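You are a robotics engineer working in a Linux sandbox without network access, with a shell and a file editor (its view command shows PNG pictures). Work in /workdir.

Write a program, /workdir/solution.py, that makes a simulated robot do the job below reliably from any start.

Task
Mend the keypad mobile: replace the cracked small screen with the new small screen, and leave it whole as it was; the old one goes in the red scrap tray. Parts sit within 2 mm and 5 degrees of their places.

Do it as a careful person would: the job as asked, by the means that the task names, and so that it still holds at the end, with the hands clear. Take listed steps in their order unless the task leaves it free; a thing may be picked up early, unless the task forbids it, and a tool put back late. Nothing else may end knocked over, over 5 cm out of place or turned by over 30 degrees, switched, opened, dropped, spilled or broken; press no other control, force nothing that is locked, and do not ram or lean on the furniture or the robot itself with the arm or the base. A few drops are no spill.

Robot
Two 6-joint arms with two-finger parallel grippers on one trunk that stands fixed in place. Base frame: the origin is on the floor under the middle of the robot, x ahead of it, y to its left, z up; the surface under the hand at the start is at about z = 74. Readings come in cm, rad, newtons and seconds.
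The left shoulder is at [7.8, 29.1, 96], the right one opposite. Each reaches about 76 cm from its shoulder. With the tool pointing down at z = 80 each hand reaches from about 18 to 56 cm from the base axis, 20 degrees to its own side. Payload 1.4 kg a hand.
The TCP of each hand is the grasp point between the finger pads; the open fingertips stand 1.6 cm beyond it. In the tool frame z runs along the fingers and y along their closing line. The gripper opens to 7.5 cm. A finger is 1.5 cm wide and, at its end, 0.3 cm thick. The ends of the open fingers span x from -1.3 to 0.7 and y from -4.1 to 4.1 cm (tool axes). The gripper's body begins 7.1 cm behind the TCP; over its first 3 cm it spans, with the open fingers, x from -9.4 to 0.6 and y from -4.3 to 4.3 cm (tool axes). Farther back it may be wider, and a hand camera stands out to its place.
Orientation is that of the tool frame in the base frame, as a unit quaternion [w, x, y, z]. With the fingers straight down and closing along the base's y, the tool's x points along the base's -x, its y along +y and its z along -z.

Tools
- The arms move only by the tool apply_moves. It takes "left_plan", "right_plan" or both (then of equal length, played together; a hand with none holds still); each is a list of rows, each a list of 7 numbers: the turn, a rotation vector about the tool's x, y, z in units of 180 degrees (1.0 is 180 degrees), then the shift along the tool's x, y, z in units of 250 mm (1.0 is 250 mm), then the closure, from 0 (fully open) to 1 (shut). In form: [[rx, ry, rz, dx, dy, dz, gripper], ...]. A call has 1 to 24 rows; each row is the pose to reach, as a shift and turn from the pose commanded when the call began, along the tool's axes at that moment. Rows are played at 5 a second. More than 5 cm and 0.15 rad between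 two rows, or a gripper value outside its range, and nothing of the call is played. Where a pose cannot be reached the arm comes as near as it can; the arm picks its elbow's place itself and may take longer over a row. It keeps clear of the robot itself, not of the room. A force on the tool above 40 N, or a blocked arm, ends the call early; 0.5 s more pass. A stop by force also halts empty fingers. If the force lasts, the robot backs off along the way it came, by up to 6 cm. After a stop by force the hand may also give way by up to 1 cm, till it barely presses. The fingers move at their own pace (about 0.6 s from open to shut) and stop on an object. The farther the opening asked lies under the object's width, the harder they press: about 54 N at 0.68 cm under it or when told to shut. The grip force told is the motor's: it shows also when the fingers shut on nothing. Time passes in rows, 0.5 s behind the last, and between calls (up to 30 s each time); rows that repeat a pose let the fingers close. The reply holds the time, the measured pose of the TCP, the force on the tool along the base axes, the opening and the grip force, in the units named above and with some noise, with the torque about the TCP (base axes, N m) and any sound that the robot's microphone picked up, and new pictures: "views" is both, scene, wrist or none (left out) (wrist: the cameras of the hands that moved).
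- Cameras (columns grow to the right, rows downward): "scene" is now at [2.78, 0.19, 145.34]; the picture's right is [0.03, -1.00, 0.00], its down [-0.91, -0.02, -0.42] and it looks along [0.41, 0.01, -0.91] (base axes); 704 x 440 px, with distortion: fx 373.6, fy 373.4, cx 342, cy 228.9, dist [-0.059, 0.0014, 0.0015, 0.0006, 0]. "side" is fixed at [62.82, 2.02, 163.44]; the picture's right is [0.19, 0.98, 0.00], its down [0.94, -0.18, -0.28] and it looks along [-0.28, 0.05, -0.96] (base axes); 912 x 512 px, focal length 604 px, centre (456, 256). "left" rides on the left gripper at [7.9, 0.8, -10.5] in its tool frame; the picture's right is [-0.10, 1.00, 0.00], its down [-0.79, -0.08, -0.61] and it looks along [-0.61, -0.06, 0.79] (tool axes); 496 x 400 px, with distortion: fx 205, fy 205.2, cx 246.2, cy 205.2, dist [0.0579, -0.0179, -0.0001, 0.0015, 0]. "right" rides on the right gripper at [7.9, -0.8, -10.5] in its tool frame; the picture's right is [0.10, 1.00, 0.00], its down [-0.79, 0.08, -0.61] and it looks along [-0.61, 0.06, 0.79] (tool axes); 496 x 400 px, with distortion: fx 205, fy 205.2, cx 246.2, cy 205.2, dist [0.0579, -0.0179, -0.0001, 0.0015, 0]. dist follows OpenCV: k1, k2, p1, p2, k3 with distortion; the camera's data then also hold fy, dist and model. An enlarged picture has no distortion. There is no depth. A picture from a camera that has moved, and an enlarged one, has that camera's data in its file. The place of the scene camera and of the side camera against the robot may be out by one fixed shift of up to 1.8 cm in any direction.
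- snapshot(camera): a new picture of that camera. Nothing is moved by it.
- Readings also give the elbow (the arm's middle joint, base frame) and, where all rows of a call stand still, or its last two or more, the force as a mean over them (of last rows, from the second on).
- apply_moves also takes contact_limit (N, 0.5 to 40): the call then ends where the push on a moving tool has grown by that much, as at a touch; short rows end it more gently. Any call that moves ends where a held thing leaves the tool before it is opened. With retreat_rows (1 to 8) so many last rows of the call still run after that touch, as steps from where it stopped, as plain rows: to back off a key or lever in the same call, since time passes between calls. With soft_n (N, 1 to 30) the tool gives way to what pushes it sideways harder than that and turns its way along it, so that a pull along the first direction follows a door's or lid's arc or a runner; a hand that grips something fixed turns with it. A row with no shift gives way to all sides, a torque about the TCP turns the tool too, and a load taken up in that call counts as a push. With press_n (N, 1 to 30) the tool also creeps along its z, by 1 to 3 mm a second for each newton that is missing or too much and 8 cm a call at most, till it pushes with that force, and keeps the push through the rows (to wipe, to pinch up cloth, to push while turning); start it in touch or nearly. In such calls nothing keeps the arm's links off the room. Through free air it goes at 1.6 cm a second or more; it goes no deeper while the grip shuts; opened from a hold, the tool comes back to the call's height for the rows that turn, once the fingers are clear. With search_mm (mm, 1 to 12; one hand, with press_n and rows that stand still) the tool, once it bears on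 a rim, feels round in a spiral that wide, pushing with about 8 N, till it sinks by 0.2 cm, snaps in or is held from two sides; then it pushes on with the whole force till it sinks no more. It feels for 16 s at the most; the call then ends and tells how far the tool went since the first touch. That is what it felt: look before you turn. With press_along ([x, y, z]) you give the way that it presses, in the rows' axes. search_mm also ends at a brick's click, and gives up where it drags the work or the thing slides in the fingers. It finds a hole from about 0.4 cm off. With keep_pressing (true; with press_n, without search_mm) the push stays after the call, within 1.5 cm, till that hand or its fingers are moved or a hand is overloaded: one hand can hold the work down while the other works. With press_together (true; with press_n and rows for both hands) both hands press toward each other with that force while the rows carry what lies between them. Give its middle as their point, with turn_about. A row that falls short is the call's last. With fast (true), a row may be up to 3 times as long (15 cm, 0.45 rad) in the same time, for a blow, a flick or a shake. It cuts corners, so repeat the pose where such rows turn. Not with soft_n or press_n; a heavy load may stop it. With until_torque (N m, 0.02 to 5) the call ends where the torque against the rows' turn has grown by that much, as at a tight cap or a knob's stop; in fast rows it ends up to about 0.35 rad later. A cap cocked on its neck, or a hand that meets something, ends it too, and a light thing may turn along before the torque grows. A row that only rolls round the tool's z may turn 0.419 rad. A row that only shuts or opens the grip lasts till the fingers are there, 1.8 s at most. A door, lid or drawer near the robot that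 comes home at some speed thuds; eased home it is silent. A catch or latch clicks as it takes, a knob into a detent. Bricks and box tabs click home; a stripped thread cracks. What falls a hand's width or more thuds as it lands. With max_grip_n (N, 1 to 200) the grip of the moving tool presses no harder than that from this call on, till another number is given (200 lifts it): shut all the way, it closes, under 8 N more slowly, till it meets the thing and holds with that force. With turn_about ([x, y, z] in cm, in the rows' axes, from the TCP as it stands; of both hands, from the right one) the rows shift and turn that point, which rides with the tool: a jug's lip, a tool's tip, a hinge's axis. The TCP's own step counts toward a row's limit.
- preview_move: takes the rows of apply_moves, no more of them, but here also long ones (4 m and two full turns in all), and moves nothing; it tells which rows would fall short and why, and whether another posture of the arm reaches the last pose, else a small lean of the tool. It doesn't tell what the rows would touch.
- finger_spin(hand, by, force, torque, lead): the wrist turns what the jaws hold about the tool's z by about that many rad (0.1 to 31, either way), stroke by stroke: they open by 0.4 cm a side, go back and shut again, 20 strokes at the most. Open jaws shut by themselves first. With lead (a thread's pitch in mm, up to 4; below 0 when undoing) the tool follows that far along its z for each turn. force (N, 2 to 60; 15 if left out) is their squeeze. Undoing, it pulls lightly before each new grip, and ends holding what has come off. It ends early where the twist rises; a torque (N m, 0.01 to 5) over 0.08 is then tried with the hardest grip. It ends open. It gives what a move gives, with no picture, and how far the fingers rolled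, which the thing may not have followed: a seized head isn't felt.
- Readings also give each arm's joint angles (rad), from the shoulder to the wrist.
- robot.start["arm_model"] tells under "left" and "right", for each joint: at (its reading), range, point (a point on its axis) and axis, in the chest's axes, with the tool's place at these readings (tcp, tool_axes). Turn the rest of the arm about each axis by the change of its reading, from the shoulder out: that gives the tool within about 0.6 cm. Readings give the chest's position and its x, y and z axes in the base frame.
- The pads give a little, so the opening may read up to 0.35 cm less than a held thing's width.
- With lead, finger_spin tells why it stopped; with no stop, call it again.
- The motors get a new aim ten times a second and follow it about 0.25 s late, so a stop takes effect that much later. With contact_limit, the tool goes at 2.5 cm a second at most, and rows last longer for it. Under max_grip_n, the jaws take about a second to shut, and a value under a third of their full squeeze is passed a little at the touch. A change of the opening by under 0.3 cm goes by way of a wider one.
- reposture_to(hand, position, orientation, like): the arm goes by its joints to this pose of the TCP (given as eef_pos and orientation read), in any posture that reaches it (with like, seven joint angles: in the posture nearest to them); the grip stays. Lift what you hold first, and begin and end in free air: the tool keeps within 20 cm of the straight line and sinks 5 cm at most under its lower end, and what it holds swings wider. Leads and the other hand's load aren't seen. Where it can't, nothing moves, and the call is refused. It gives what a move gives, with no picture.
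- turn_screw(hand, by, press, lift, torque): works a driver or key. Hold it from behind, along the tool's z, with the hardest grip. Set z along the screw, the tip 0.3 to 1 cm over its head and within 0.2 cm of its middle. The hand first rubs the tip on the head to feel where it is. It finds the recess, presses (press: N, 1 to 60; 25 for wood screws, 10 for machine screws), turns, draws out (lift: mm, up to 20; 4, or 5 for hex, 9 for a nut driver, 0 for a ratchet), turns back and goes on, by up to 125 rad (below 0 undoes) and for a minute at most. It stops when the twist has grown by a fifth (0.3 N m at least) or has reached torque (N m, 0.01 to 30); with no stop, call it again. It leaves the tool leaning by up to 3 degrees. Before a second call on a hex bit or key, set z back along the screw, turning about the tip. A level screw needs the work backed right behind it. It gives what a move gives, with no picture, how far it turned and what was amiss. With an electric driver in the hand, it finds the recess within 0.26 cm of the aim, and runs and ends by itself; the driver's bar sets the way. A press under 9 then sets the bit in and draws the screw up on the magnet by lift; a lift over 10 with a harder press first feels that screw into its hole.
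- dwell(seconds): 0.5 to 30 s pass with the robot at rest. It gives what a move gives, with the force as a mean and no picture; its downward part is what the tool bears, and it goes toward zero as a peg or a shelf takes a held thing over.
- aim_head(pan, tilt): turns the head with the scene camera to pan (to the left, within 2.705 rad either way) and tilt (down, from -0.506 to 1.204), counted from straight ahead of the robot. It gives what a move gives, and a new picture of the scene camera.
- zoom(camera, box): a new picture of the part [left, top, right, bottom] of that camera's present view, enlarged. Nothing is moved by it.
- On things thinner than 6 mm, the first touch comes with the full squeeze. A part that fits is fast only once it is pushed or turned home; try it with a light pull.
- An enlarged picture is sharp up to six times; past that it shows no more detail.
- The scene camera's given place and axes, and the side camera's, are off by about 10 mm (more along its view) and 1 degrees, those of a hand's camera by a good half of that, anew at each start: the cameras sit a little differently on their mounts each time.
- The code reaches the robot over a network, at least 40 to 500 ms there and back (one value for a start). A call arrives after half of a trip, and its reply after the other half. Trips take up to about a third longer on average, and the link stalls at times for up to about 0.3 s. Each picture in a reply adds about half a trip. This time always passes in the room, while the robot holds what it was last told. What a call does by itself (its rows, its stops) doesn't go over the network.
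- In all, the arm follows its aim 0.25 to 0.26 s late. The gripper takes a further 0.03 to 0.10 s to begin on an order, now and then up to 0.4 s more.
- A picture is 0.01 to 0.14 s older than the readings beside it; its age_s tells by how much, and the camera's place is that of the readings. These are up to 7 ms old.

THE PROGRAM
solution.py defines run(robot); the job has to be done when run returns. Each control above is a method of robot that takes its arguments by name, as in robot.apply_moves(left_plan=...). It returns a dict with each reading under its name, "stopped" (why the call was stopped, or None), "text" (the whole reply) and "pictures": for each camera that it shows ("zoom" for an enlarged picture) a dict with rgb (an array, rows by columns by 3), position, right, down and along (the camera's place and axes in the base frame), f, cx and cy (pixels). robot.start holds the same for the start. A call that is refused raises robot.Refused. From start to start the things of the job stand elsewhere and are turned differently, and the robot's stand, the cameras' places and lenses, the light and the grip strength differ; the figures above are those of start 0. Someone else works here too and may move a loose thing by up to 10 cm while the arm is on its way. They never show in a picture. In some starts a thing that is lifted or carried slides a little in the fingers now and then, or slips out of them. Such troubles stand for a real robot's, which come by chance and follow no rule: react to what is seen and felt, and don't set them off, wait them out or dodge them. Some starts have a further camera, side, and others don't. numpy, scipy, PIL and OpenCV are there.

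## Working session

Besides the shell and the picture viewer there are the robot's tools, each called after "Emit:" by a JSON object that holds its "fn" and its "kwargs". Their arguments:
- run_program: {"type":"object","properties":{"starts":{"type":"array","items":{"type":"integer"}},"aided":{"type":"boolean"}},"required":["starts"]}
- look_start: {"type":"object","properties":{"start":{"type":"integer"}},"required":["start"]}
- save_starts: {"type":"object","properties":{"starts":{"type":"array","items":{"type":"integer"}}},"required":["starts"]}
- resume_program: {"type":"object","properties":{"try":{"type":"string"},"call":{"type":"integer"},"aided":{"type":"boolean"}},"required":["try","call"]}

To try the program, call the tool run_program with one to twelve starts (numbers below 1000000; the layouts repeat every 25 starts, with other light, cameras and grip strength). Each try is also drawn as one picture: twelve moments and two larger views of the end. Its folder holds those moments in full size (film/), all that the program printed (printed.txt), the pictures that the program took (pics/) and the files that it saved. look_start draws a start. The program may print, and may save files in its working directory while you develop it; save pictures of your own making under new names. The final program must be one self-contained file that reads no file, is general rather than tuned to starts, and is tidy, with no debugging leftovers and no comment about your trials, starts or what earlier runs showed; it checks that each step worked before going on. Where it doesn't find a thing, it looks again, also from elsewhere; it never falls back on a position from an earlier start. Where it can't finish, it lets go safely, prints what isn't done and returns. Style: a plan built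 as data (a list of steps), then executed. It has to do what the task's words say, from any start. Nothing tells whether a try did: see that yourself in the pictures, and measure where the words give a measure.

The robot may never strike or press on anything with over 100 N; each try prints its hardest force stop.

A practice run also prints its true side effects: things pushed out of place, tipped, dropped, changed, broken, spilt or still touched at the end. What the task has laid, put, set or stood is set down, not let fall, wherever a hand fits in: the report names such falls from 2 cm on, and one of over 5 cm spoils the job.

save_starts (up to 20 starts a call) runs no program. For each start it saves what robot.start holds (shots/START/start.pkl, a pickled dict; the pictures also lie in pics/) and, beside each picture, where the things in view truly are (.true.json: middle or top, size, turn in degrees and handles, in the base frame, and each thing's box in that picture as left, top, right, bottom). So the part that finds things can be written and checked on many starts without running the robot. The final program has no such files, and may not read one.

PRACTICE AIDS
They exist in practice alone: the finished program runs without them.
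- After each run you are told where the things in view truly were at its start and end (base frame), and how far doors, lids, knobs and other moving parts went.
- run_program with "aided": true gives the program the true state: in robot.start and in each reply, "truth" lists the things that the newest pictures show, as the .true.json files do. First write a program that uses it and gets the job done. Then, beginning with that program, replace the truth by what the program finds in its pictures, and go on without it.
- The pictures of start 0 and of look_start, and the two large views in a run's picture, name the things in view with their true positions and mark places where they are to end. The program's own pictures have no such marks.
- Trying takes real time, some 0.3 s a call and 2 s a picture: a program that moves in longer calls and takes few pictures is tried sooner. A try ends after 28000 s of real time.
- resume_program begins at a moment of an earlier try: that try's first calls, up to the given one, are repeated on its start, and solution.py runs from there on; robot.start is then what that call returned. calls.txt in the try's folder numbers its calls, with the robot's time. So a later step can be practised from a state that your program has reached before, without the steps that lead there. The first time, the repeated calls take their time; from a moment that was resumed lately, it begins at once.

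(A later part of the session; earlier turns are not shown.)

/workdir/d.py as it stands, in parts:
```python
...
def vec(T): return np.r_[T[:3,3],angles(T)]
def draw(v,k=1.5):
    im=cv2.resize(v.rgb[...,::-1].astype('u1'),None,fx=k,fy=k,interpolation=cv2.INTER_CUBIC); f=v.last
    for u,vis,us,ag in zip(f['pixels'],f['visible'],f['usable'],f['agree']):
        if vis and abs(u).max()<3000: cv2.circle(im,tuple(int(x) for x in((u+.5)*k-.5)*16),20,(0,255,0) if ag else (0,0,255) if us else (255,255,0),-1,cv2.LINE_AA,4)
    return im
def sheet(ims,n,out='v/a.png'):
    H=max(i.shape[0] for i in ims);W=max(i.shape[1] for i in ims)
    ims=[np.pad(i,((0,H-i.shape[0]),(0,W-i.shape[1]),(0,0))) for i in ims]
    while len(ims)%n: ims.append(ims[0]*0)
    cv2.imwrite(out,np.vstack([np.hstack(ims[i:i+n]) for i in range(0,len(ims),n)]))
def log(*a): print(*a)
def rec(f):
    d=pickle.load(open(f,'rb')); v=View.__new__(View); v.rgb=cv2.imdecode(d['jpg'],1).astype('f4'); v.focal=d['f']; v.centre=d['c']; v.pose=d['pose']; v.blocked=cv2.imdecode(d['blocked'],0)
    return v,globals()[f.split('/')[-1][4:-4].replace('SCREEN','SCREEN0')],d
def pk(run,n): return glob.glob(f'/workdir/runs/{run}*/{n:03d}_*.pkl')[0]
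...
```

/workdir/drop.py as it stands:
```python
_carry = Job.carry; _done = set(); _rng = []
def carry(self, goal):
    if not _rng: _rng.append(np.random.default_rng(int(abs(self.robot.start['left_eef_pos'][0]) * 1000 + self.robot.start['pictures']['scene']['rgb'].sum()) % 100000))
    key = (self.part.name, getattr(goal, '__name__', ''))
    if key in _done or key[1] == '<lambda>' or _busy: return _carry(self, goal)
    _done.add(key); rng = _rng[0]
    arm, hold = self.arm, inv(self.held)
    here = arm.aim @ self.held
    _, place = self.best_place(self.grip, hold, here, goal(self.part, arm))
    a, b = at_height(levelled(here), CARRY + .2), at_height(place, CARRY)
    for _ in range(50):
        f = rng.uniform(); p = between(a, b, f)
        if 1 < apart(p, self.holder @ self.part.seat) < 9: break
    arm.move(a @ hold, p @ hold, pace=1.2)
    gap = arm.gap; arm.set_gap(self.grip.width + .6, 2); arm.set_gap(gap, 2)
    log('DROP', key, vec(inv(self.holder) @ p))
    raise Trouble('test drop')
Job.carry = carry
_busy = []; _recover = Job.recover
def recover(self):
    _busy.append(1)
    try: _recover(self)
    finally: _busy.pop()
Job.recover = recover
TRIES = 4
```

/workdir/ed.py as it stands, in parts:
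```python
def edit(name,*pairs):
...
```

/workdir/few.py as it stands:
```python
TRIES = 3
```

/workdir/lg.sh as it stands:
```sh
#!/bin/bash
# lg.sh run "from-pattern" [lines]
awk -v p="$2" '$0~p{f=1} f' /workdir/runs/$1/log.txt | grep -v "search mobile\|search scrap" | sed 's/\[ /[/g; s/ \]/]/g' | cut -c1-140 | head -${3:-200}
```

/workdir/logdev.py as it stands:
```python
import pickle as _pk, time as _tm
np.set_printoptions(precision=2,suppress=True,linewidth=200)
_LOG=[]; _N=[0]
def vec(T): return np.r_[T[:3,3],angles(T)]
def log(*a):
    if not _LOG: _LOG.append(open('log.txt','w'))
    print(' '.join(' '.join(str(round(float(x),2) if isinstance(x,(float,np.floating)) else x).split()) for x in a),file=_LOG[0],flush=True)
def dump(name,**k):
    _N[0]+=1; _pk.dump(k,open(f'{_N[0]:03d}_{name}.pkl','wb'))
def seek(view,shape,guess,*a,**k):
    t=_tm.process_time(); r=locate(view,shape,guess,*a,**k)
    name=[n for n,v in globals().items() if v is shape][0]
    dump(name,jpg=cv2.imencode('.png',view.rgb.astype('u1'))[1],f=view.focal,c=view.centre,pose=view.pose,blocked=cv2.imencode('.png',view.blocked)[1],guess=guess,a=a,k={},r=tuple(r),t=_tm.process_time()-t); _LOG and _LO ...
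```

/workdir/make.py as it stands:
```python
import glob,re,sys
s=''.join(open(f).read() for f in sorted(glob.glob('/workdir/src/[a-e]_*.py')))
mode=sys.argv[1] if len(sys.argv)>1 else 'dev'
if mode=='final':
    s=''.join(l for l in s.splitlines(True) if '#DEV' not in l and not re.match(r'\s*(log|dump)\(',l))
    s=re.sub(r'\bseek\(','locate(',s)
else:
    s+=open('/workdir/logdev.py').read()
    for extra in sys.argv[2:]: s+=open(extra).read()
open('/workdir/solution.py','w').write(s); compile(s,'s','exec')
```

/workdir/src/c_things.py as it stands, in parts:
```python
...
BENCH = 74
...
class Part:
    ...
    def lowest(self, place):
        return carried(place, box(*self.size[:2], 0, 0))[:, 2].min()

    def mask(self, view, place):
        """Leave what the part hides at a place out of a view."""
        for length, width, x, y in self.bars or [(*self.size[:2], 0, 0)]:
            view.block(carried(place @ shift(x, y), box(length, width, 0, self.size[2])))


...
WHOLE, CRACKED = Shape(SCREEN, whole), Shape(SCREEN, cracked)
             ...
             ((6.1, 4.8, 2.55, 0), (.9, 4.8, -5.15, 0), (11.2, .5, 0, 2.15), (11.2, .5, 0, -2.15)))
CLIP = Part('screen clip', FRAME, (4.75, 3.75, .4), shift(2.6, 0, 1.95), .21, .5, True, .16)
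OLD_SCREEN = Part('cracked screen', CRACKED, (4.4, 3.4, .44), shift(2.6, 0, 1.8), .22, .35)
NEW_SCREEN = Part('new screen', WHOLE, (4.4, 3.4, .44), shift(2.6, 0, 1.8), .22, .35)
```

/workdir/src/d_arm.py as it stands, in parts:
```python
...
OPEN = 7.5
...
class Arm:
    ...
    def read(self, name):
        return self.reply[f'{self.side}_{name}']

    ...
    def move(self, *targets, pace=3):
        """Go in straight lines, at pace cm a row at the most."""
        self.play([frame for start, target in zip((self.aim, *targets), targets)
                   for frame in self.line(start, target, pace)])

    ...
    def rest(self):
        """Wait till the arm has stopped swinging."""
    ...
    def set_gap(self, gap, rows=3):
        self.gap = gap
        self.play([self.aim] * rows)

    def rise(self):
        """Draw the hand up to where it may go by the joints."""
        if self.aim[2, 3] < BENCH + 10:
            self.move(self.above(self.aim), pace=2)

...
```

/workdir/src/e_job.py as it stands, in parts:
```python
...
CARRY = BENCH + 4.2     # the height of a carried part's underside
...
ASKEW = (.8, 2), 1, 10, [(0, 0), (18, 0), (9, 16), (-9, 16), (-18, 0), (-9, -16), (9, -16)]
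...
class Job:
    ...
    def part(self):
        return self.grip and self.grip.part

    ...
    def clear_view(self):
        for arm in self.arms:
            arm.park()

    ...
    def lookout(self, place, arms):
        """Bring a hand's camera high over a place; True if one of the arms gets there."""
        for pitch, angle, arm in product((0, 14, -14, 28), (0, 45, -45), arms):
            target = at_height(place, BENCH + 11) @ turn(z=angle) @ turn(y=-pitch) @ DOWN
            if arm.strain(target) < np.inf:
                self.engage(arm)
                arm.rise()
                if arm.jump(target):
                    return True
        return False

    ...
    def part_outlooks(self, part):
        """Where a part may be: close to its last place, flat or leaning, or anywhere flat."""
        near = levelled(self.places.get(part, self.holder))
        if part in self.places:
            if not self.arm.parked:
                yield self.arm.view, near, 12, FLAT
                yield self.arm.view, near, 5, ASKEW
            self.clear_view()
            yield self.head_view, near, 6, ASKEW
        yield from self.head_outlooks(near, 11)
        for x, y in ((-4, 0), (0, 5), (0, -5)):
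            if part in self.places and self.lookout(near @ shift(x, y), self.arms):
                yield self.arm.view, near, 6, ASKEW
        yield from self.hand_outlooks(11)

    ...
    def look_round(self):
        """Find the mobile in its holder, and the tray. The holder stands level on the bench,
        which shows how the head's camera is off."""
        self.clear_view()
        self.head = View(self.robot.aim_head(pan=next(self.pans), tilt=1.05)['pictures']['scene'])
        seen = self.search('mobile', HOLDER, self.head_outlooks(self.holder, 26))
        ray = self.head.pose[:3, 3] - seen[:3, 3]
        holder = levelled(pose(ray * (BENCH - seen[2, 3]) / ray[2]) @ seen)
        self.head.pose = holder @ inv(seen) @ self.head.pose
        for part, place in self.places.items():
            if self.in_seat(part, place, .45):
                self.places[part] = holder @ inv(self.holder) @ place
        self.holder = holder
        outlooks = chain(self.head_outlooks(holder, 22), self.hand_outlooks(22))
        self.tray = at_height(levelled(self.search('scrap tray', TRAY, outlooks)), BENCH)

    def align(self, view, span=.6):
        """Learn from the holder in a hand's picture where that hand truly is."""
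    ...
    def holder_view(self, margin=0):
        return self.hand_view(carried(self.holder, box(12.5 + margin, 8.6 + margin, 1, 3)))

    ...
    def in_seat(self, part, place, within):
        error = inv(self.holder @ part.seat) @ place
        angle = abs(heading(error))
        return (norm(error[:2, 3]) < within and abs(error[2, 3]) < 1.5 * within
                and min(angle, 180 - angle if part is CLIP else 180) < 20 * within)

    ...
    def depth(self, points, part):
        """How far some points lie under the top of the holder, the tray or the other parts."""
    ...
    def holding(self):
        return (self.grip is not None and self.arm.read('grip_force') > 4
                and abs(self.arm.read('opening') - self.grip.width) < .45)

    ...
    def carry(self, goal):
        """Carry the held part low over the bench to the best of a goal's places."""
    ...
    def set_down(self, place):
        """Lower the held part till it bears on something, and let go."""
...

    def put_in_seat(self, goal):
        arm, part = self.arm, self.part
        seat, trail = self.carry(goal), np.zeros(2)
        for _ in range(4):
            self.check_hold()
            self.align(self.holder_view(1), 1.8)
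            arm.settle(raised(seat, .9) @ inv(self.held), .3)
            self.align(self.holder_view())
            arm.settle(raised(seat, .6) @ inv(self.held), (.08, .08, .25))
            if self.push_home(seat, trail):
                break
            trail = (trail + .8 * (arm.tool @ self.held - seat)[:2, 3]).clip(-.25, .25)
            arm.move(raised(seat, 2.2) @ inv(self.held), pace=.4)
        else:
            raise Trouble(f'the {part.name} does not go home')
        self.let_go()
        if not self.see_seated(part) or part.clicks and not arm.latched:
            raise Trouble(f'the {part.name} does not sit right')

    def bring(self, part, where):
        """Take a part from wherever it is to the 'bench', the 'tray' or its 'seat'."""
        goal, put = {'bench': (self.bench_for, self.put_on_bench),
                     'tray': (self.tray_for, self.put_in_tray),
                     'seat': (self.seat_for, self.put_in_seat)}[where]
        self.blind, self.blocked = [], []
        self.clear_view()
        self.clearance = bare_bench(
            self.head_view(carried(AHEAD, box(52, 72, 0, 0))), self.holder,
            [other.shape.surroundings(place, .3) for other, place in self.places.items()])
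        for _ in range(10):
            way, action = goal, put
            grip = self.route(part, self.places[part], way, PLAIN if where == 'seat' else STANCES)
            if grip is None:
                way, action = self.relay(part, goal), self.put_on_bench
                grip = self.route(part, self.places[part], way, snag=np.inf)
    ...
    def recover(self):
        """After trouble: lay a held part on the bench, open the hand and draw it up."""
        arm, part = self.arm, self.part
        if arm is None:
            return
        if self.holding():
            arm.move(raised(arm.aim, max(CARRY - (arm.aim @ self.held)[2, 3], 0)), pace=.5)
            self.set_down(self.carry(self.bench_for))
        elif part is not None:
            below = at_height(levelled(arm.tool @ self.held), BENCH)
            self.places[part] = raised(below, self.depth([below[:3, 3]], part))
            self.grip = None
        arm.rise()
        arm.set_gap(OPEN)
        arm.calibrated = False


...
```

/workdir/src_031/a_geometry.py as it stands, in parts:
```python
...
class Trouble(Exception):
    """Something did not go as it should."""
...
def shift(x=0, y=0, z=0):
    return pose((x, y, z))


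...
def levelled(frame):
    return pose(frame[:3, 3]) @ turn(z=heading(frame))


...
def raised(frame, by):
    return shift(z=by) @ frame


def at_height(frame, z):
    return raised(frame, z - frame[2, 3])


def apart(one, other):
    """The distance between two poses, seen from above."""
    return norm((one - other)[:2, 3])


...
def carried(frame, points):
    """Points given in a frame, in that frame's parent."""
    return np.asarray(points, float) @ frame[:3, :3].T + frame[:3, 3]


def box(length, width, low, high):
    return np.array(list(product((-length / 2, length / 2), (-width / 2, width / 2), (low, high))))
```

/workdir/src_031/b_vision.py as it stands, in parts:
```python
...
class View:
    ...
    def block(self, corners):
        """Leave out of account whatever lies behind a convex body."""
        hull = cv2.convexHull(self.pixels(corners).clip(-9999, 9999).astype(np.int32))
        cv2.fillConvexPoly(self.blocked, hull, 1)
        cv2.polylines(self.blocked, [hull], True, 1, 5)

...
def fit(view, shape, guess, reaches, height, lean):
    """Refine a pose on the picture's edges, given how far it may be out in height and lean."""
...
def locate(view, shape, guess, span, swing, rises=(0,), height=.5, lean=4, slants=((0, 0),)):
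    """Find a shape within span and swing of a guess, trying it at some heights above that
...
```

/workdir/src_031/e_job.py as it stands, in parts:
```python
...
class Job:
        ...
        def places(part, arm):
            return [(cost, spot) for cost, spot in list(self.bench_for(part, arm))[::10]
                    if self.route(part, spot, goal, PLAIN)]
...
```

View /workdir/v/a.png

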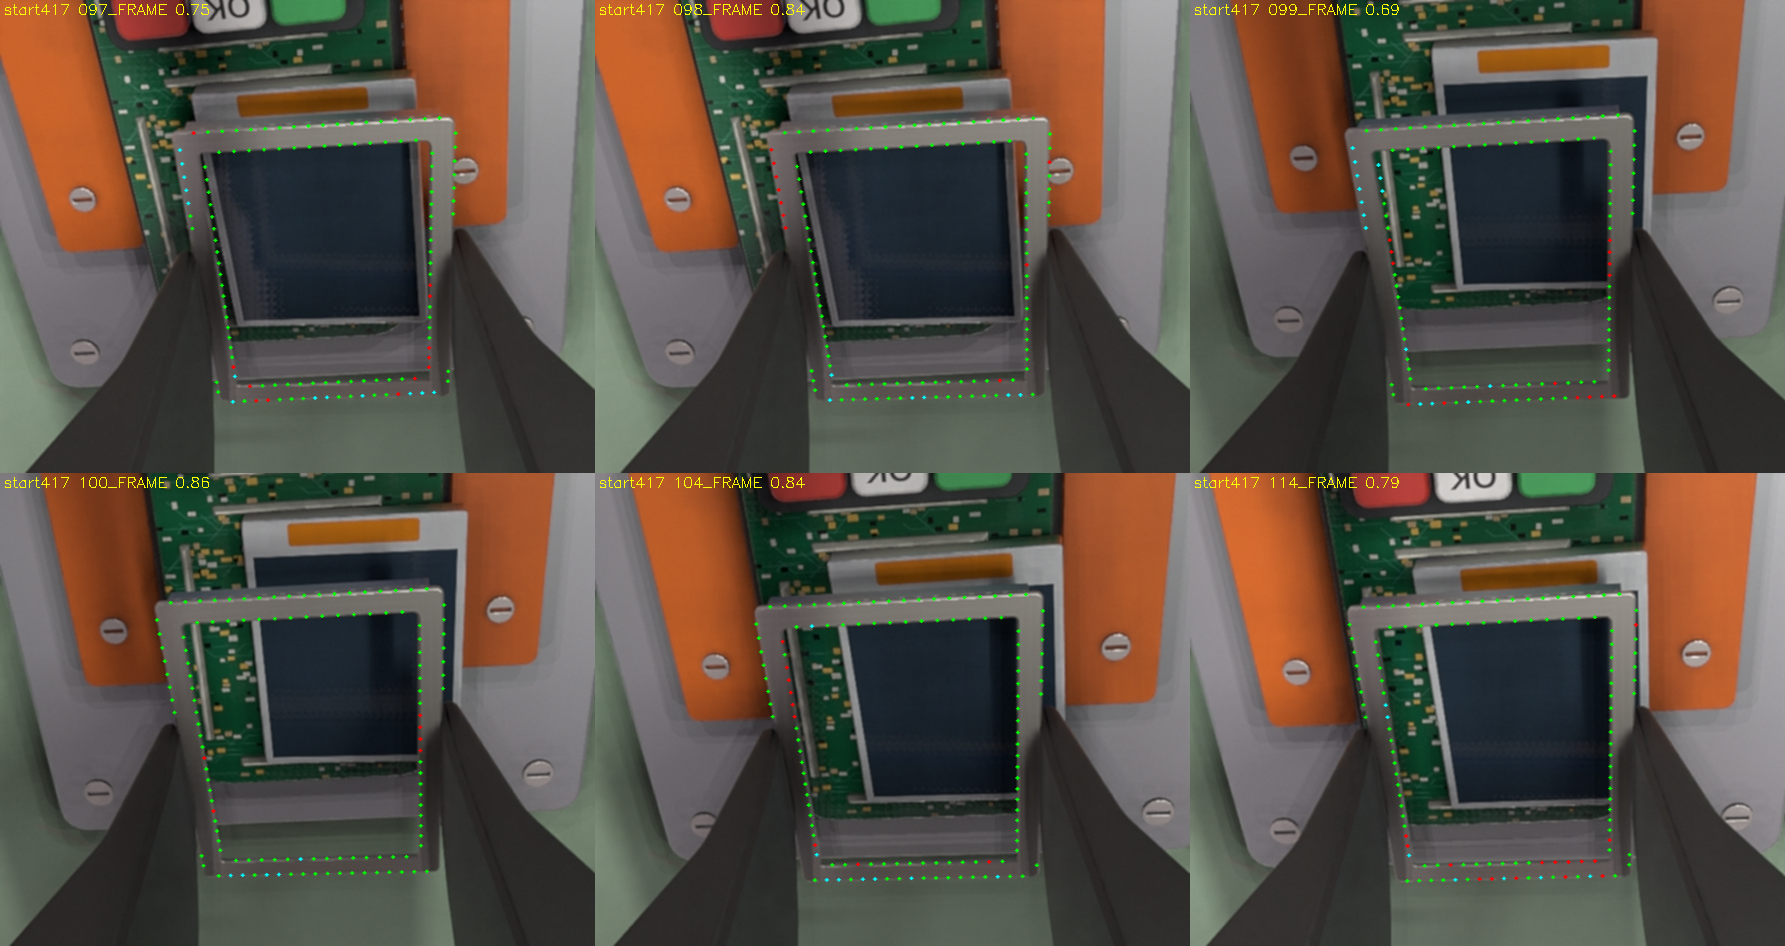

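```bash
cd /workdir && cat > /tmp/e3.py <<'EOF'
exec(open('/workdir/ed.py').read())
edit('c_things.py',
"shift(2.6, 0, 1.95), .21, .5, True, .16)",
"shift(2.6, 0, 1.95), .21, .5, True, .16,\n            ((.3, 3.75, 2.22, 0), (.3, 3.75, -2.22, 0), (4.75, .3, 0, 1.72), (4.75, .3, 0, -1.72)))")
EOF
python3 /tmp/e3.py; cat > t3.py <<'EOF'
exec(open('/workdir/d.py').read())
import re,os
ims=[]
for run in sorted(glob.glob('runs/029_*')+glob.glob('runs/032_*')+glob.glob('runs/034_*')+glob.glob('runs/028_*')):
    L=open(run+'/log.txt').read()
    if '==== click on the screen' not in L: continue
    L=L.split('==== click on the screen')[1].split('==== click on the front')[0]
    for m in re.finditer(r'#(\d+) #(\d+) +held screen clip[^\n]*\n(?: *rest[^\n]*\n)*#(\d+) #(\d+) +align',L):
        r=run[5:]; v0,_,d0=rec(pk(r,int(m[1]))); v,_,d=rec(pk(r,int(m[3]))); _,_,d2=rec(pk(r,int(m[4])))
        clip=d0['r'][1]
        b=v.blocked.copy(); v.blocked[:]=0; v.block(carried(clip,box(4.75,3.75,0,.4))); full=cv2.dilate(v.blocked,np.ones((9,9)))
        v.blocked=(b*(1-full)).astype('u1'); CLIP.mask(v,clip)
        v.blocked|=(b*(cv2.dilate((v.rgb.max(2)<75).astype('u1')*(np.ptp(v.rgb,axis=2)<12).astype('u1'),np.ones((5,5))))).astype('u1')
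        seat=d2['r'][1]@NEW_SCREEN.seat
        s=locate(v,WHOLE,seat,1.5,12,(0,.25),.3,4)
        print(r,m[3],round(s.share,2),vec(inv(seat)@s.place).round(2))
        if len(ims)<6 and (s.share<.6 or '034_start417' in r): fit(v,WHOLE,s.place,(.05,),.01,.01); ims.append(draw(v,1.2))
sheet(ims,3)
EOF
python3 t3.py
```

```text
028_start410 75 0.18 [ 0.04 -0.04 -0.   -0.    0.38  0.15]
028_start411 84 0.43 [-0.02 -0.01 -0.01  1.26 -0.06  0.59]
028_start412 76 0.26 [0.01 0.01 0.04 1.03 0.17 1.28]
028_start412 100 0.14 [-0.    0.04  0.01  0.14 -0.11  0.19]
028_start413 142 0.51 [ 0.03  0.04 -0.01  0.83 -0.43  0.64]
028_start414 101 0.45 [ 0.08 -0.03 -0.03  0.24 -0.68  0.04]
028_start415 101 0.54 [ 0.06 -0.   -0.04  0.36 -0.24  0.15]
028_start416 76 0.17 [ 0.01 -0.01  0.01  0.12 -0.21 -0.3 ]
028_start416 81 0.28 [-0.02  0.01 -0.01  1.24 -0.02  1.2 ]
028_start416 86 0.2 [-0.03 -0.02 -0.01  0.25  0.32 -0.14]
028_start416 91 0.2 [-0.01 -0.02 -0.02  0.3   0.35 -0.02]
028_start416 109 0.26 [ 0.04 -0.03 -0.06  0.05  0.19 -0.51]
028_start416 114 0.28 [ 0.02 -0.02 -0.03  0.01  0.27  0.26]
028_start417 97 0.65 [ 0.04 -0.03 -0.08  0.22 -0.55 -0.22]
029_start416 74 0.23 [-0.    0.02 -0.07 -0.38  0.38 -0.01]
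029_start416 95 0.34 [-0.   -0.01 -0.04  0.55  0.03  0.27]
029_start416 100 0.23 [-0.02  0.   -0.03  0.51  0.08  0.49]
029_start416 105 0.23 [-0.01 -0.01 -0.05  0.27  0.39  0.22]
029_start416 110 0.23 [-0.01  0.03 -0.04  0.48  0.68  0.85]
029_start416 128 0.54 [-0.01  0.01 -0.02  0.39 -0.15  0.77]
029_start417 88 0.82 [ 0.03  0.   -0.07  0.3  -0.27 -0.2 ]
029_start419 75 0.68 [ 0.02 -0.04 -0.03  0.15 -0.05  0.02]
029_start420 74 0.2 [ 0.03 -0.02  0.02 -0.41  0.01 -0.19]
029_start420 79 0.43 [ 0.02 -0.03  0.01 -0.11 -0.27 -0.18]
029_start420 103 0.51 [ 0.01  0.02 -0.02 -0.41  0.18 -0.23]
029_start421 133 0.85 [ 0.08 -0.02 -0.05 -0.02 -0.59  0.08]
029_start421 138 0.28 [ 0.03 -0.03 -0.04 -0.02 -0.33  0.13]
029_start421 143 0.3 [ 0.02 -0.04  0.03 -0.5  -1.07 -0.36]
029_start421 148 0.4 [ 0.05 -0.01 -0.06 -0.12 -0.59 -0.49]
029_start421 166 0.93 [ 0.04 -0.   -0.06 -0.18 -0.78 -0.27]
029_start422 81 0.5 [ 0.05 -0.01 -0.07  0.01  0.12  0.15]
029_start423 108 0.57 [ 0.06 -0.01 -0.06 -0.07  0.34  0.02]
029_start424 86 0.54 [-0.03 -0.04 -0.01  0.2   0.12  0.03]
029_start424 91 0.23 [ 0.04 -0.03 -0.    0.17 -0.11  0.42]
029_start424 96 0.09 [ 0.1  -0.04  0.1  -0.01 -0.92  0.37]
032_start418 74 0.49 [ 0.02  0.01 -0.02  0.23 -0.07 -0.33]
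032_start423 117 0.34 [ 0.04 -0.04 -0.02 -0.06  0.64 -0.15]
032_start425 74 0.29 [-0.31  0.04  0.   -0.08 -0.18 -0.01]
032_start445 75 0.28 [ 0.04 -0.03 -0.02  0.04  0.27  0.26]
032_start446 81 0.74 [ 0.07 -0.02 -0.02  0.11 -0.39  0.  ]
034_start417 82 0.48 [ 0.02 -0.03  0.01  0.68  0.03  0.32]
034_start417 101 0.96 [-0.05  0.88  0.1   2.12  0.23  0.26]
034_start417 106 0.85 [-0.07  0.73  0.05  1.14  0.32  1.71]
034_start417 111 0.85 [-0.05  0.82  0.12  1.45 -0.3   2.48]
034_start417 116 0.64 [-0.07  0.78  0.11  1.5  -0.21  2.37]
034_start417 134 0.93 [-0.06  0.78  0.09  1.86  0.68  1.95]
034_start417 139 0.18 [-0.06  0.41  0.17  1.32 -0.03  2.02]
034_start417 144 0.37 [-0.01  0.3   0.04  0.74  0.81  1.32]
034_start423 80 0.42 [ 0.01 -0.04 -0.04 -0.11  0.2  -0.15]
```

```bash
cd /workdir && cat > /tmp/e4.py <<'EOF'
exec(open('/workdir/ed.py').read())
edit('e_job.py',
'''"""Where a part may be: close to its last place, flat or leaning, or anywhere flat."""''',
'''"""Where a part may be: anywhere flat, or leaning near its last place or the holder."""''',
"""        for x, y in ((-4, 0), (0, 5), (0, -5)):
            if part in self.places and self.lookout(near @ shift(x, y), self.arms):
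                yield self.arm.view, near, 6, ASKEW
""","""        for (x, y), place in product(((-4, 0), (0, 5), (0, -5)), (near, self.holder)):
            if part in self.places and self.lookout(place @ shift(x, y), self.arms):
                yield self.arm.view, place, 7, ASKEW
""",
"""            if self.in_seat(part, place, .45):
                self.places[part] = holder""","""            if apart(place, self.holder) < 5:
                self.places[part] = holder""",
"""    def put_in_seat(self, goal):""",'''    def check_screen(self, view):
        """Make sure that nothing has knocked the new screen out of its seat."""
        share, seen, _ = seek(view, WHOLE, self.places[NEW_SCREEN], 1.5, 12, (0, .25), .3)
        log('  under', share, vec(inv(self.places[NEW_SCREEN]) @ seen))
        if share > .4 and not self.in_seat(NEW_SCREEN, seen, .3):
            self.places[NEW_SCREEN] = seen
            raise Trouble('the new screen has been knocked out of its seat')

    def put_in_seat(self, goal):''',
"""            self.align(self.holder_view(1), 1.8)
""","""            view = self.holder_view(1)
            self.align(view, 1.8)
            if part is CLIP:
                self.check_screen(view)
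""",
"""        self.blind, self.blocked = [], []
        self.clear_view()
""","""        if (part, where) == (CLIP, 'seat') and not self.in_seat(
                NEW_SCREEN, self.places[NEW_SCREEN], .3):
            self.bring(NEW_SCREEN, 'seat')
        self.blind, self.blocked = [], []
        self.clear_view()
""",
("        if self.holding():\n            arm.move(raised(arm.aim, max(CARRY", "        arm.rise()\n        arm.set_gap(OPEN)"),
"""        if part is not None:
            below = at_height(levelled(arm.tool @ self.held), BENCH)
            self.places[part] = raised(below, self.depth([below[:3, 3]], part))
            arm.move(raised(arm.aim, max(CARRY - part.lowest(arm.aim @ self.held), 0)), pace=.5)
            if self.holding():
                self.set_down(self.carry(self.bench_for))
            self.grip = None
""")
EOF
python3 /tmp/e4.py; python3 make.py dev few.py
```

```text
(no output)
```

Emit:
{"fn": "run_program", "kwargs": {"starts": [417,423,426,427,428,429]}}

```text
start 417: the program ran to its end; ended at 705 s after 337 calls; force stops 0; side effects: none; picture: runs/035_start417/film.png
truly, at the start (base frame, cm): keypad middle [43.6, 0.5, 76.2], turned -45.0 degrees; new small screen middle [28.2, 4.8, 75.2], turned -42.0 degrees; front cover middle [45.5, 2.3, 76.0], turned -45.0 degrees; cracked small screen middle [47.3, 4.2, 76.0], turned -45.0 degrees; scrap top [54.7, -6.9, 74.4], turned -45.0 degrees; fingerprint sensor plate middle [30.1, 24.4, 75.0], turned -47.0 degrees; charging port board middle [26.4, 20.7, 75.2], turned -48.0 degrees; parts mat middle [34.1, 11.3, 74.5], turned -42.0 degrees; small main board middle [33.9, 28.2, 75.2], turned -43.0 degrees; earpiece middle [22.7, 17.0, 75.2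], turned -42.0 degrees; parts mat middle [23.6, 23.5, 74.5], turned -45.0 degrees; twin camera middle [21.7, 27.6, 75.3], turned -49.0 degrees; compact battery middle [26.9, 32.9, 75.3], turned -47.0 degrees; vibration motor middle [19.2, 13.5, 75.2], turned -48.0 degrees; loudspeaker middle [17.8, 23.7, 75.2], turned -42.0 degrees; red scrap tray middle [54.7, -6.9, 75.1], turned -45.0 degrees
truly, at the end (base frame, cm): keypad middle [43.6, 0.5, 76.2], turned -45.0 degrees; new small screen middle [47.3, 4.2, 76.0], turned -45.0 degrees; screen clip middle [47.3, 4.2, 76.1], turned -46.0 degrees; front cover middle [45.5, 2.3, 76.0], turned -45.0 degrees; cracked small screen middle [54.8, -7.1, 74.6], turned -20.0 degrees; scrap top [54.7, -6.9, 74.4], turned -45.0 degrees; compact battery middle [26.9, 32.9, 75.3], turned -47.0 degrees; twin camera middle [21.7, 27.6, 75.3], turned -49.0 degrees; small main board middle [33.9, 28.2, 75.2], turned -43.0 degrees; fingerprint sensor plate middle [30.1, 24.4, 75.0], turned -47.0 degrees; parts mat middle [23.6, 23.5, 74.5], turned -45.0 degrees; charging port board middle [26.4, 20.7, 75.2], turned -48.0 degrees; loudspeaker middle [17.8, 23.7, 75.2], turned -42.0 degrees; leaflet middle [33.0, 57.0, 87.3], turned -45.0 degrees; earpiece middle [22.7, 17.0, 75.2], turned -42.0 degrees; vibration motor middle [19.2, 13.5, 75.2], turned -48.0 degrees
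Trouble: stopped in row 4 (left hand): the held thing left the tool; the commanded pose is now the measured one
Trouble: stopped in row 5 (left hand): the held thing left the tool; the commanded pose is now the measured one

start 423: the program ran to its end; ended at 831 s after 346 calls; force stops 0; side effects: none; picture: runs/035_start423/film.png
truly, at the start (base frame, cm): keypad middle [43.6, 0.5, 76.2], turned -45.0 degrees; new small screen middle [36.0, 11.0, 75.2], turned -51.0 degrees; front cover middle [45.5, 2.3, 76.0], turned -45.0 degrees; cracked small screen middle [47.3, 4.2, 76.0], turned -45.0 degrees; scrap top [54.7, -6.9, 74.4], turned -45.0 degrees; earpiece middle [22.7, 17.0, 75.2], turned -42.0 degrees; vibration motor middle [19.2, 13.5, 75.2], turned -48.0 degrees; charging port board middle [26.4, 20.7, 75.2], turned -48.0 degrees; fingerprint sensor plate middle [30.1, 24.4, 75.0], turned -47.0 degrees; loudspeaker middle [17.8, 23.7, 75.2], turned -42.0 degrees; parts mat middle [23.6, 23.5, 74.5], turned -45.0 degrees; twin camera middle [21.7, 27.6, 75.3], turned -49.0 degrees; parts mat middle [42.8, 16.6, 74.5], turned -51.0 degrees; small main board middle [33.9, 28.2, 75.2], turned -43.0 degrees; compact battery middle [26.9, 32.9, 75.3], turned -47.0 degrees; red scrap tray middle [54.7, -6.9, 75.1], turned -45.0 degrees
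truly, at the end (base frame, cm): keypad middle [43.6, 0.5, 76.2], turned -45.0 degrees; new small screen middle [47.3, 4.1, 76.0], turned -45.0 degrees; screen clip middle [47.3, 4.2, 76.1], turned -45.0 degrees; front cover middle [45.5, 2.3, 76.0], turned -45.0 degrees; cracked small screen middle [54.7, -7.1, 74.6], turned -20.0 degrees; scrap top [54.5, -6.9, 74.4], turned -45.0 degrees; compact battery middle [26.9, 32.9, 75.3], turned -47.0 degrees; twin camera middle [21.7, 27.6, 75.3], turned -49.0 degrees; fingerprint sensor plate middle [30.1, 24.4, 75.0], turned -47.0 degrees; small main board middle [33.9, 28.2, 75.2], turned -43.0 degrees; parts mat middle [23.6, 23.5, 74.5], turned -45.0 degrees; loudspeaker middle [17.8, 23.7, 75.2], turned -42.0 degrees; charging port board middle [26.4, 20.7, 75.2], turned -48.0 degrees; earpiece middle [22.7, 17.0, 75.2], turned -42.0 degrees; vibration motor middle [19.2, 13.5, 75.2], turned -48.0 degrees; leaflet middle [33.0, 57.0, 87.3], turned -45.0 degrees
Trouble: stopped in row 12 (left hand): the held thing left the tool; the commanded pose is now the measured one
Trouble: the screen clip does not lie where it was put

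start 426: the program ran to its end; ended at 528 s after 266 calls; force stops 0; side effects: none; picture: runs/035_start426/film.png
truly, at the start (base frame, cm): keypad middle [47.2, 4.0, 76.2], turned -45.0 degrees; new small screen middle [31.4, 8.8, 75.2], turned -52.0 degrees; front cover middle [49.0, 5.9, 76.0], turned -45.0 degrees; cracked small screen middle [50.8, 7.7, 76.0], turned -45.0 degrees; scrap top [58.2, -3.3, 74.4], turned -45.0 degrees; earpiece middle [26.2, 20.6, 75.2], turned -42.0 degrees; vibration motor middle [22.7, 17.0, 75.2], turned -48.0 degrees; charging port board middle [29.9, 24.3, 75.2], turned -48.0 degrees; loudspeaker middle [21.3, 27.2, 75.2], turned -42.0 degrees; fingerprint sensor plate middle [33.6, 27.9, 75.0], turned -47.0 degrees; slotted speaker mesh middle [17.3, 23.3, 75.1], turned -45.0 degrees; parts mat middle [27.1, 27.1, 74.5], turned -45.0 degrees; twin camera middle [25.2, 31.2, 75.3], turned -49.0 degrees; parts mat middle [38.3, 14.2, 74.5], turned -52.0 degrees; small main board middle [37.4, 31.7, 75.2], turned -43.0 degrees; compact battery middle [30.5, 36.4, 75.3], turned -47.0 degrees
truly, at the end (base frame, cm): keypad middle [47.2, 4.0, 76.2], turned -45.0 degrees; new small screen middle [50.9, 7.7, 76.0], turned -45.0 degrees; screen clip middle [50.8, 7.7, 76.1], turned -45.0 degrees; front cover middle [49.0, 5.9, 76.0], turned -45.0 degrees; cracked small screen middle [57.4, -3.3, 74.6], turned -46.0 degrees; scrap top [58.2, -3.3, 74.4], turned -45.0 degrees; compact battery middle [30.5, 36.4, 75.3], turned -47.0 degrees; twin camera middle [25.2, 31.2, 75.3], turned -49.0 degrees; loudspeaker middle [21.3, 27.2, 75.2], turned -42.0 degrees; fingerprint sensor plate middle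 [33.6, 27.9, 75.0], turned -47.0 degrees; parts mat middle [27.1, 27.1, 74.5], turned -45.0 degrees; small main board middle [37.4, 31.7, 75.2], turned -43.0 degrees; charging port board middle [29.9, 24.3, 75.2], turned -48.0 degrees; earpiece middle [26.2, 20.6, 75.2], turned -42.0 degrees; slotted speaker mesh middle [17.3, 23.3, 75.1], turned -45.0 degrees; vibration motor middle [22.7, 17.0, 75.2], turned -48.0 degrees

start 427: the program ran to its end; ended at 518 s after 263 calls; force stops 0; side effects: none; picture: runs/035_start427/film.png
truly, at the start (base frame, cm): keypad middle [40.1, 4.0, 76.2], turned -45.0 degrees; new small screen middle [22.8, 3.7, 75.2], turned -36.0 degrees; front cover middle [41.9, 5.9, 76.0], turned -45.0 degrees; cracked small screen middle [43.8, 7.7, 76.0], turned -45.0 degrees; scrap top [51.1, -3.3, 74.4], turned -45.0 degrees; fingerprint sensor plate middle [26.5, 27.9, 75.0], turned -47.0 degrees; charging port board middle [22.8, 24.3, 75.2], turned -48.0 degrees; small main board middle [30.3, 31.7, 75.2], turned -43.0 degrees; earpiece middle [19.2, 20.6, 75.2], turned -42.0 degrees; parts mat middle [28.1, 10.8, 74.5], turned -36.0 degrees; parts mat middle [20.0, 27.1, 74.5], turned -45.0 degrees; compact battery middle [23.4, 36.4, 75.3], turned -47.0 degrees; twin camera middle [18.2, 31.2, 75.3], turned -49.0 degrees; vibration motor middle [15.6, 17.0, 75.2], turned -48.0 degrees; leaflet middle [63.6, 30.6, 87.3], turned -50.0 degrees; red scrap tray middle [51.1, -3.3, 75.1], turned -45.0 degrees
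truly, at the end (base frame, cm): keypad middle [40.1, 4.0, 76.2], turned -45.0 degrees; new small screen middle [43.8, 7.7, 76.0], turned -45.0 degrees; screen clip middle [43.8, 7.7, 76.1], turned -45.0 degrees; front cover middle [41.9, 5.9, 76.0], turned -45.0 degrees; cracked small screen middle [51.2, -3.6, 74.6], turned -20.0 degrees; scrap top [51.3, -3.4, 74.4], turned -45.0 degrees; small main board middle [30.3, 31.7, 75.2], turned -43.0 degrees; compact battery middle [23.4, 36.4, 75.3], turned -47.0 degrees; fingerprint sensor plate middle [26.5, 27.9, 75.0], turned -47.0 degrees; twin camera middle [18.2, 31.2, 75.3], turned -49.0 degrees; charging port board middle [22.8, 24.3, 75.2], turned -48.0 degrees; parts mat middle [20.0, 27.1, 74.5], turned -45.0 degrees; earpiece middle [19.2, 20.6, 75.2], turned -42.0 degrees; leaflet middle [29.5, 60.6, 87.3], turned -45.0 degrees; vibration motor middle [15.6, 17.0, 75.2], turned -48.0 degrees; parts mat middle [28.1, 10.8, 74.5], turned -36.0 degrees

start 428: the program ran to its end; ended at 583 s after 266 calls; force stops 0; side effects: none; picture: runs/035_start428/film.png
truly, at the start (base frame, cm): keypad middle [43.6, 0.5, 76.2], turned -45.0 degrees; new small screen middle [29.5, 3.9, 75.2], turned -44.0 degrees; front cover middle [45.5, 2.3, 76.0], turned -45.0 degrees; cracked small screen middle [47.3, 4.2, 76.0], turned -45.0 degrees; scrap top [54.7, -6.9, 74.4], turned -45.0 degrees; parts mat middle [35.6, 10.2, 74.5], turned -44.0 degrees; earpiece middle [22.7, 17.0, 75.2], turned -42.0 degrees; charging port board middle [26.4, 20.7, 75.2], turned -48.0 degrees; vibration motor middle [19.2, 13.5, 75.2], turned -48.0 degrees; fingerprint sensor plate middle [30.1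, 24.4, 75.0], turned -47.0 degrees; parts mat middle [23.6, 23.5, 74.5], turned -45.0 degrees; small main board middle [33.9, 28.2, 75.2], turned -43.0 degrees; loudspeaker middle [17.8, 23.7, 75.2], turned -42.0 degrees; twin camera middle [21.7, 27.6, 75.3], turned -49.0 degrees; compact battery middle [26.9, 32.9, 75.3], turned -47.0 degrees; red scrap tray middle [54.7, -6.9, 75.1], turned -45.0 degrees
truly, at the end (base frame, cm): keypad middle [43.6, 0.5, 76.2], turned -45.0 degrees; new small screen middle [47.3, 4.2, 76.0], turned -45.0 degrees; screen clip middle [47.3, 4.2, 76.1], turned -45.0 degrees; front cover middle [45.5, 2.3, 76.0], turned -45.0 degrees; cracked small screen middle [54.7, -7.0, 74.6], turned -20.0 degrees; scrap top [54.6, -7.0, 74.4], turned -45.0 degrees; compact battery middle [26.9, 32.9, 75.3], turned -47.0 degrees; small main board middle [33.9, 28.2, 75.2], turned -43.0 degrees; twin camera middle [21.7, 27.6, 75.3], turned -49.0 degrees; fingerprint sensor plate middle [30.1, 24.4, 75.0], turned -47.0 degrees; parts mat middle [23.6, 23.5, 74.5], turned -45.0 degrees; charging port board middle [26.4, 20.7, 75.2], turned -48.0 degrees; loudspeaker middle [17.8, 23.7, 75.2], turned -42.0 degrees; earpiece middle [22.7, 17.0, 75.2], turned -42.0 degrees; leaflet middle [33.0, 57.0, 87.3], turned -45.0 degrees; vibration motor middle [19.2, 13.5, 75.2], turned -48.0 degrees

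start 429: the program ran to its end; ended at 576 s after 267 calls; force stops 0; side effects: none; picture: runs/035_start429/film.png
truly, at the start (base frame, cm): keypad middle [43.6, 0.5, 76.2], turned -45.0 degrees; new small screen middle [31.8, 7.0, 75.2], turned -41.0 degrees; front cover middle [45.5, 2.3, 76.0], turned -45.0 degrees; cracked small screen middle [47.3, 4.2, 76.0], turned -45.0 degrees; scrap top [54.7, -6.9, 74.4], turned -45.0 degrees; fingerprint sensor plate middle [30.1, 24.4, 75.0], turned -47.0 degrees; small main board middle [33.9, 28.2, 75.2], turned -43.0 degrees; charging port board middle [26.4, 20.7, 75.2], turned -48.0 degrees; parts mat middle [37.6, 13.6, 74.5], turned -41.0 degrees; earpiece middle [22.7, 17.0, 75.2], turned -42.0 degrees; parts mat middle [23.6, 23.5, 74.5], turned -45.0 degrees; compact battery middle [26.9, 32.9, 75.3], turned -47.0 degrees; twin camera middle [21.7, 27.6, 75.3], turned -49.0 degrees; vibration motor middle [19.2, 13.5, 75.2], turned -48.0 degrees; loudspeaker middle [17.8, 23.7, 75.2], turned -42.0 degrees; leaflet middle [67.2, 21.9, 87.3], turned -52.0 degrees
truly, at the end (base frame, cm): keypad middle [43.6, 0.5, 76.2], turned -45.0 degrees; new small screen middle [47.3, 4.1, 76.0], turned -45.0 degrees; screen clip middle [47.3, 4.2, 76.1], turned -45.0 degrees; front cover middle [45.5, 2.3, 76.0], turned -45.0 degrees; cracked small screen middle [54.7, -7.0, 74.6], turned -22.0 degrees; scrap top [54.6, -6.9, 74.4], turned -45.0 degrees; compact battery middle [26.9, 32.9, 75.3], turned -47.0 degrees; leaflet middle [33.0, 57.0, 87.3], turned -45.0 degrees; twin camera middle [21.7, 27.6, 75.3], turned -49.0 degrees; small main board middle [33.9, 28.2, 75.2], turned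 -43.0 degrees; fingerprint sensor plate middle [30.1, 24.4, 75.0], turned -47.0 degrees; parts mat middle [23.6, 23.5, 74.5], turned -45.0 degrees; loudspeaker middle [17.8, 23.7, 75.2], turned -42.0 degrees; charging port board middle [26.4, 20.7, 75.2], turned -48.0 degrees; earpiece middle [22.7, 17.0, 75.2], turned -42.0 degrees; vibration motor middle [19.2, 13.5, 75.2], turned -48.0 degrees
```

```bash
cd /workdir; ./lg.sh 035_start423 "==== click on the screen" 90 | grep -v "^rest\|align"; echo; for d in runs/035_*; do echo "== $d"; grep -E "TROUBLE|touch|heard|pushed|====" $d/log.txt | sed 's/ \[/[/g' | cut -c1-90 | tr '\n' '|' | cut -c1-1500; echo; done
```

```text
==== click on the screen clip
grip screen clip left (0, 0) 0 True
#65 #66 see screen clip 0.93 [0.18 0.08 -0.11 0.03 0.08 0.13]
#67 see screen clip 0.96 [-0.06 -0.09 0.05 0.45 0.64 0.14]
settle [0. -0.03 0.03]
#68 see screen clip 0.92 [-0.06 -0.01 0.02 0.03 -0.18 0.12]
settle [-0.04 0.07 0.01]
shut -0.06 29.8 [0.02 -0.07 0.01] [0.01 0.09 -0.03]
lift 2.2 1.81 [0.5, 0.7, -0.8] 3.69
#69 #70 held screen clip 0.81 0.54 0.54 [-0.01 0.1 0.07 -0.61 0.25 -0.57]
carry [50.17 6.46 75.95 0. 0. 45.96]
TROUBLE stopped in row 12 (left hand): the held thing left the tool; the commanded pose is now the measured one
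grip screen clip right (90, 0.25) -28 False
mount [0.91 0.08 -0.49 -0.44 0.25 -0.7] 1.01
bias [2.94 2.6 -0.42] [-1.28 1.62 -1.71]
grip screen clip right (-90, -0.25) 28 False
#78 #79 see screen clip 0.76 [-1.12 1.84 0.55 -4.77 -2.99 -6.11]
#80 see screen clip 0.61 [0.04 0.33 0. -3.22 -0.06 -0.02]
settle [-0.08 -0.04 -0.02]
#81 see screen clip 0.65 [0.03 -0.13 -0.04 -1.32 -1.11 1.78]
settle [0.02 0.06 0.08]
settle [0. -0.04 0.08]
shut -0.45 0.1 [0.08 0.02 0.05] [-0.06 -0.03 -0.06]
settle [-0. 0.02 0.01]
#82 see screen clip 0.69 [0.28 -0.05 -0.03 -0.61 0.96 -2.2]
settle [-0.06 -0.01 -0.06]
shut -0.05 29.3 [-0.06 0.05 -0.02] [0.06 -0.04 0.02]
lift 2.2 1.9 [0.7, 0.7, -0.5] 4.7
#83 #84 held screen clip 0.72 0.53 0.53 [-0.03 -0.31 -0.06 -1.58 0.12 1.54]
carry [34. 7. 74. 0. 0. 45.55]
#85 #86 held screen clip 0.77 0.42 0.6 [-0. 0.13 0.15 -2.18 0.49 -0.96]
touch -0.9 [2.1 1.85 1.53 1.13 0.97 0.6 0.37 0.08 0.11 0.05] [0.6, 0.2, 4.2]
#87 #88 see screen clip 0.69 [-0.18 0.1 -0.09 1.75 1.39 0.4]
TROUBLE the screen clip does not lie where it was put
grip screen clip left (0, 0) 0 True
mount [0.04 0.59 -0.03 0. -0.68 0.69] 0.9
bias [3.73 1.4 -0.52] [3.3 2.87 -0.7]
grip screen clip left (0, 0) 0 True
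#96 #97 see screen clip 0.9 [-1.04 -2.07 -0.32 0.13 -0.13 0.1]
#98 see screen clip 0.94 [-0.19 -0. 0.11 0.64 0.59 0.24]
settle [-0.07 -0.01 -0.02]
#99 see screen clip 0.9 [0.04 -0.01 0.02 0.07 0.07 0.27]
settle [0.04 -0. 0.05]
shut -0.06 28.7 [0.02 0.03 0.05] [-0.01 -0.01 -0.07]
lift 2.2 1.85 [-0.3, 0.9, 0.4] 3.69
#100 #101 held screen clip 0.79 0.54 0.55 [0.02 -0.01 0.06 -0.01 0.42 0.47]
carry [50.2 5.68 75.95 0. 0. 45.93]
#102 #103 held screen clip 0.89 0.54 0.47 [0.03 -0.01 -0.03 -0.13 -0.27 -0.25]
#106 under 0.83 [-0.01 -0.03 0.03 0.43 0.4 0.06]
settle [-0.07 0.03 -0.11]
settle [0.07 0.05 0.06]
settle [-0.06 0.01 -0.08]
heard snap
ease [0.01 0. 0.33] [-0.3, 0.9, 0.3]
pushed 0.35 [0.01 -0.01 -0.02]
#109 seated screen clip 0.81 [-0.02 -0. 0.02 -0.07 0.03 -0.12]
==== click on the front cover
grip front cover left (0, 0) 0 True
#111 #112 see front cover 0.99 [-0.59 -0.54 -0.03 0.58 1.18 0.06]

== runs/035_start417
==== find the mobile and the scrap tray|==== measure the nearer hand|==== find the new screen|==== take off the front cover|heard pop|touch -0.6[1.95 1.83 1.46 1.13 0.86 0.52 0.35 0.31 0.3 ][-0.3, 1.8, 2.2]|==== take off the screen clip|heard pop|TROUBLE stopped in row 4 (left hand): the held thing left the tool; the commanded pose is |touch -0.9[ 2.07 1.71 1.43 1.09 0.83 0.55 0.23 -0.12 -0.25 -0.27][-1.4, -0.7, 3.9]|==== put the cracked screen in the scrap tray|touch -0.9[ 2.26 1.86 1.66 1.22 0.92 0.61 0.41 -0.16 -0.15 -0.28][-5.2, 2.6, 1.7]|==== put in the new screen|TROUBLE stopped in row 5 (left hand): the held thing left the tool; the commanded pose is |pushed 0.15[-0.02 -0.09 -0.05]|==== click on the screen clip|heard snap|pushed 0.35[ 0.13 0.03 -0.08]|==== click on the front cover|pushed 0.35[-0.04 -0.07 0.06]|heard snap|pushed 0.7[-0.02 -0.05 -0.11]|

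== runs/035_start423
==== find the mobile and the scrap tray|==== measure the nearer hand|==== find the new screen|==== take off the front cover|heard pop|touch -0.3[2.16 1.81 1.48 1.22 0.88 0.69 0.66 0.64][0.1, -0.3, 2.1]|==== take off the screen clip|heard pop|touch -0.6[1.99 1.72 1.38 1.08 0.82 0.55 0.18 0.16 0.14][-0.4, 0.4, 3.7]|==== put the cracked screen in the scrap tray|touch -1.2[ 2.16 1.99 1.53 1.32 1.09 0.56 0.36 0.1 -0.26 -0.28 -0.29][-0.9, -0.2, -0.3]|==== put in the new screen|pushed 0.15[ 0.04 -0.05 0.01]|==== click on the screen clip|TROUBLE stopped in row 12 (left hand): the held thing left the tool; the commanded pose is|touch -0.9[2.1 1.85 1.53 1.13 0.97 0.6 0.37 0.08 0.11 0.05][0.6, 0.2, 4.2]|TROUBLE the screen clip does not lie where it was put|heard snap|pushed 0.35[ 0.01 -0.01 -0.02]|==== click on the front cover|heard snap|pushed 0.35[-0.01 -0. -0.05]|

== runs/035_start426
==== find the mobile and the scrap tray|==== measure the nearer hand|==== find the new screen|==== take off the front cover|heard pop|touch -0.6[2.06 1.8 1.45 1.25 0.91 0.58 0.23 0.13 0.13][-1.2, 0.5, 2.9]|==== take off the screen clip|heard pop|touch -0.6[1.92 1.64 1.33 1.07 0.76 0.47 0.18 0.11 0.1 ][0.1, 0.1, 6.7]|==== put the cracked screen in the scrap tray|touch -1.5[ 2.14 1.86 1.63 1.25 0.89 0.65 0.35 0.11 -0.23 -0.48 -0.49 -0.57][-2.4, 1.4, 3.|==== put in the new screen|pushed 0.15[ 0.03 -0.12 0.1 ]|pushed 0.35[ 0.06 -0.13 0.08]|==== click on the screen clip|heard snap|pushed 0.35[-0.02 0.01 0. ]|==== click on the front cover|pushed 0.35[ 0.01 -0.07 0.09]|heard snap|pushed 0.7[-0.06 -0.04 -0.11]|

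== runs/035_start427
==== find the mobile and the scrap tray|==== measure the nearer hand|==== find the new screen|==== take off the front cover|heard pop|touch -0.6[1.68 1.63 1.43 1.08 0.81 0.49 0.14 0.02 0.01][0.1, 0.2, 3.4]|==== take off the screen clip|heard pop|touch -0.9[ 2.09 1.83 1.54 1.22 0.95 0.53 0.39 -0.01 -0.17 -0.18][-0.1, -0.2, 1.8]|==== put the cracked screen in the scrap tray|touch -0.9[ 2.17 1.85 1.62 1.24 1.04 0.61 0.48 -0.06 -0.18 -0.17][-0.1, 0.2, 0.9]|==== put in the new screen|pushed 0.15[ 0.05 -0.01 -0. ]|==== click on the screen clip|heard snap|pushed 0.35[ 0.03 -0.01 -0.04]|==== click on the front cover|pushed 0.35[ 0.01 -0.04 0.07]|heard snap|pushed 0.7[ 0.02 0.01 -0.05]|

== runs/035_start428
==== find the mobile and the scrap tray|==== measure the nearer hand|==== find the new screen|==== take off the front cover|heard pop|touch -0.9[2.12 1.81 1.52 1.11 0.86 0.63 0.29 0.07 0.04 0.02][-2.1, 1.1, 3.7]|==== take off the screen clip|heard pop|touch -1.2[ 2.03 1.64 1.51 1.42 1.1 0.9 0.51 0.33 -0.25 -0.32 -0.34][-1.1, 0.5, 5.3]|==== put the cracked screen in the scrap tray|touch -1.2[ 1.95 1.79 1.56 1.2 0.98 0.71 0.21 -0. -0.25 -0.29 -0.25][0.1, 0.2, 0.9]|==== put in the new screen|pushed 0.15[ 0.04 -0.01 -0. ]|==== click on the screen clip|heard snap|pushed 0.35[-0.04 -0.01 -0.02]|==== click on the front cover|heard snap|pushed 0.35[-0. -0.01 0.01]|

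== runs/035_start429
==== find the mobile and the scrap tray|==== measure the nearer hand|==== find the new screen|==== take off the front cover|heard pop|touch -0.6[1.94 1.8 1.36 1.12 0.83 0.52 0.12 0.18 0.15][0.5, 0.8, 2.8]|==== take off the screen clip|heard pop|touch -0.9[ 2.05 1.65 1.45 1.09 0.84 0.45 0.25 -0.02 -0.03 -0.04][0.2, 0.6, 5.6]|==== put the cracked screen in the scrap tray|touch -0.9[ 2.29 1.76 1.49 1.18 0.74 0.48 0.27 -0.16 -0.35 -0.35][-0.8, 0.4, 0.6]|==== put in the new screen|pushed 0.15[ 0. -0.03 -0. ]|==== click on the screen clip|heard snap|pushed 0.35[ 0.12 -0. -0.15]|==== click on the front cover|pushed 0.35[-0. -0.04 0.1 ]|heard snap|pushed 0.7[-0.13 -0.05 -0.06]|
```

```bash
cd /workdir && cp -r src src_035 && python3 make.py dev drop.py
```

```text
(no output)
```

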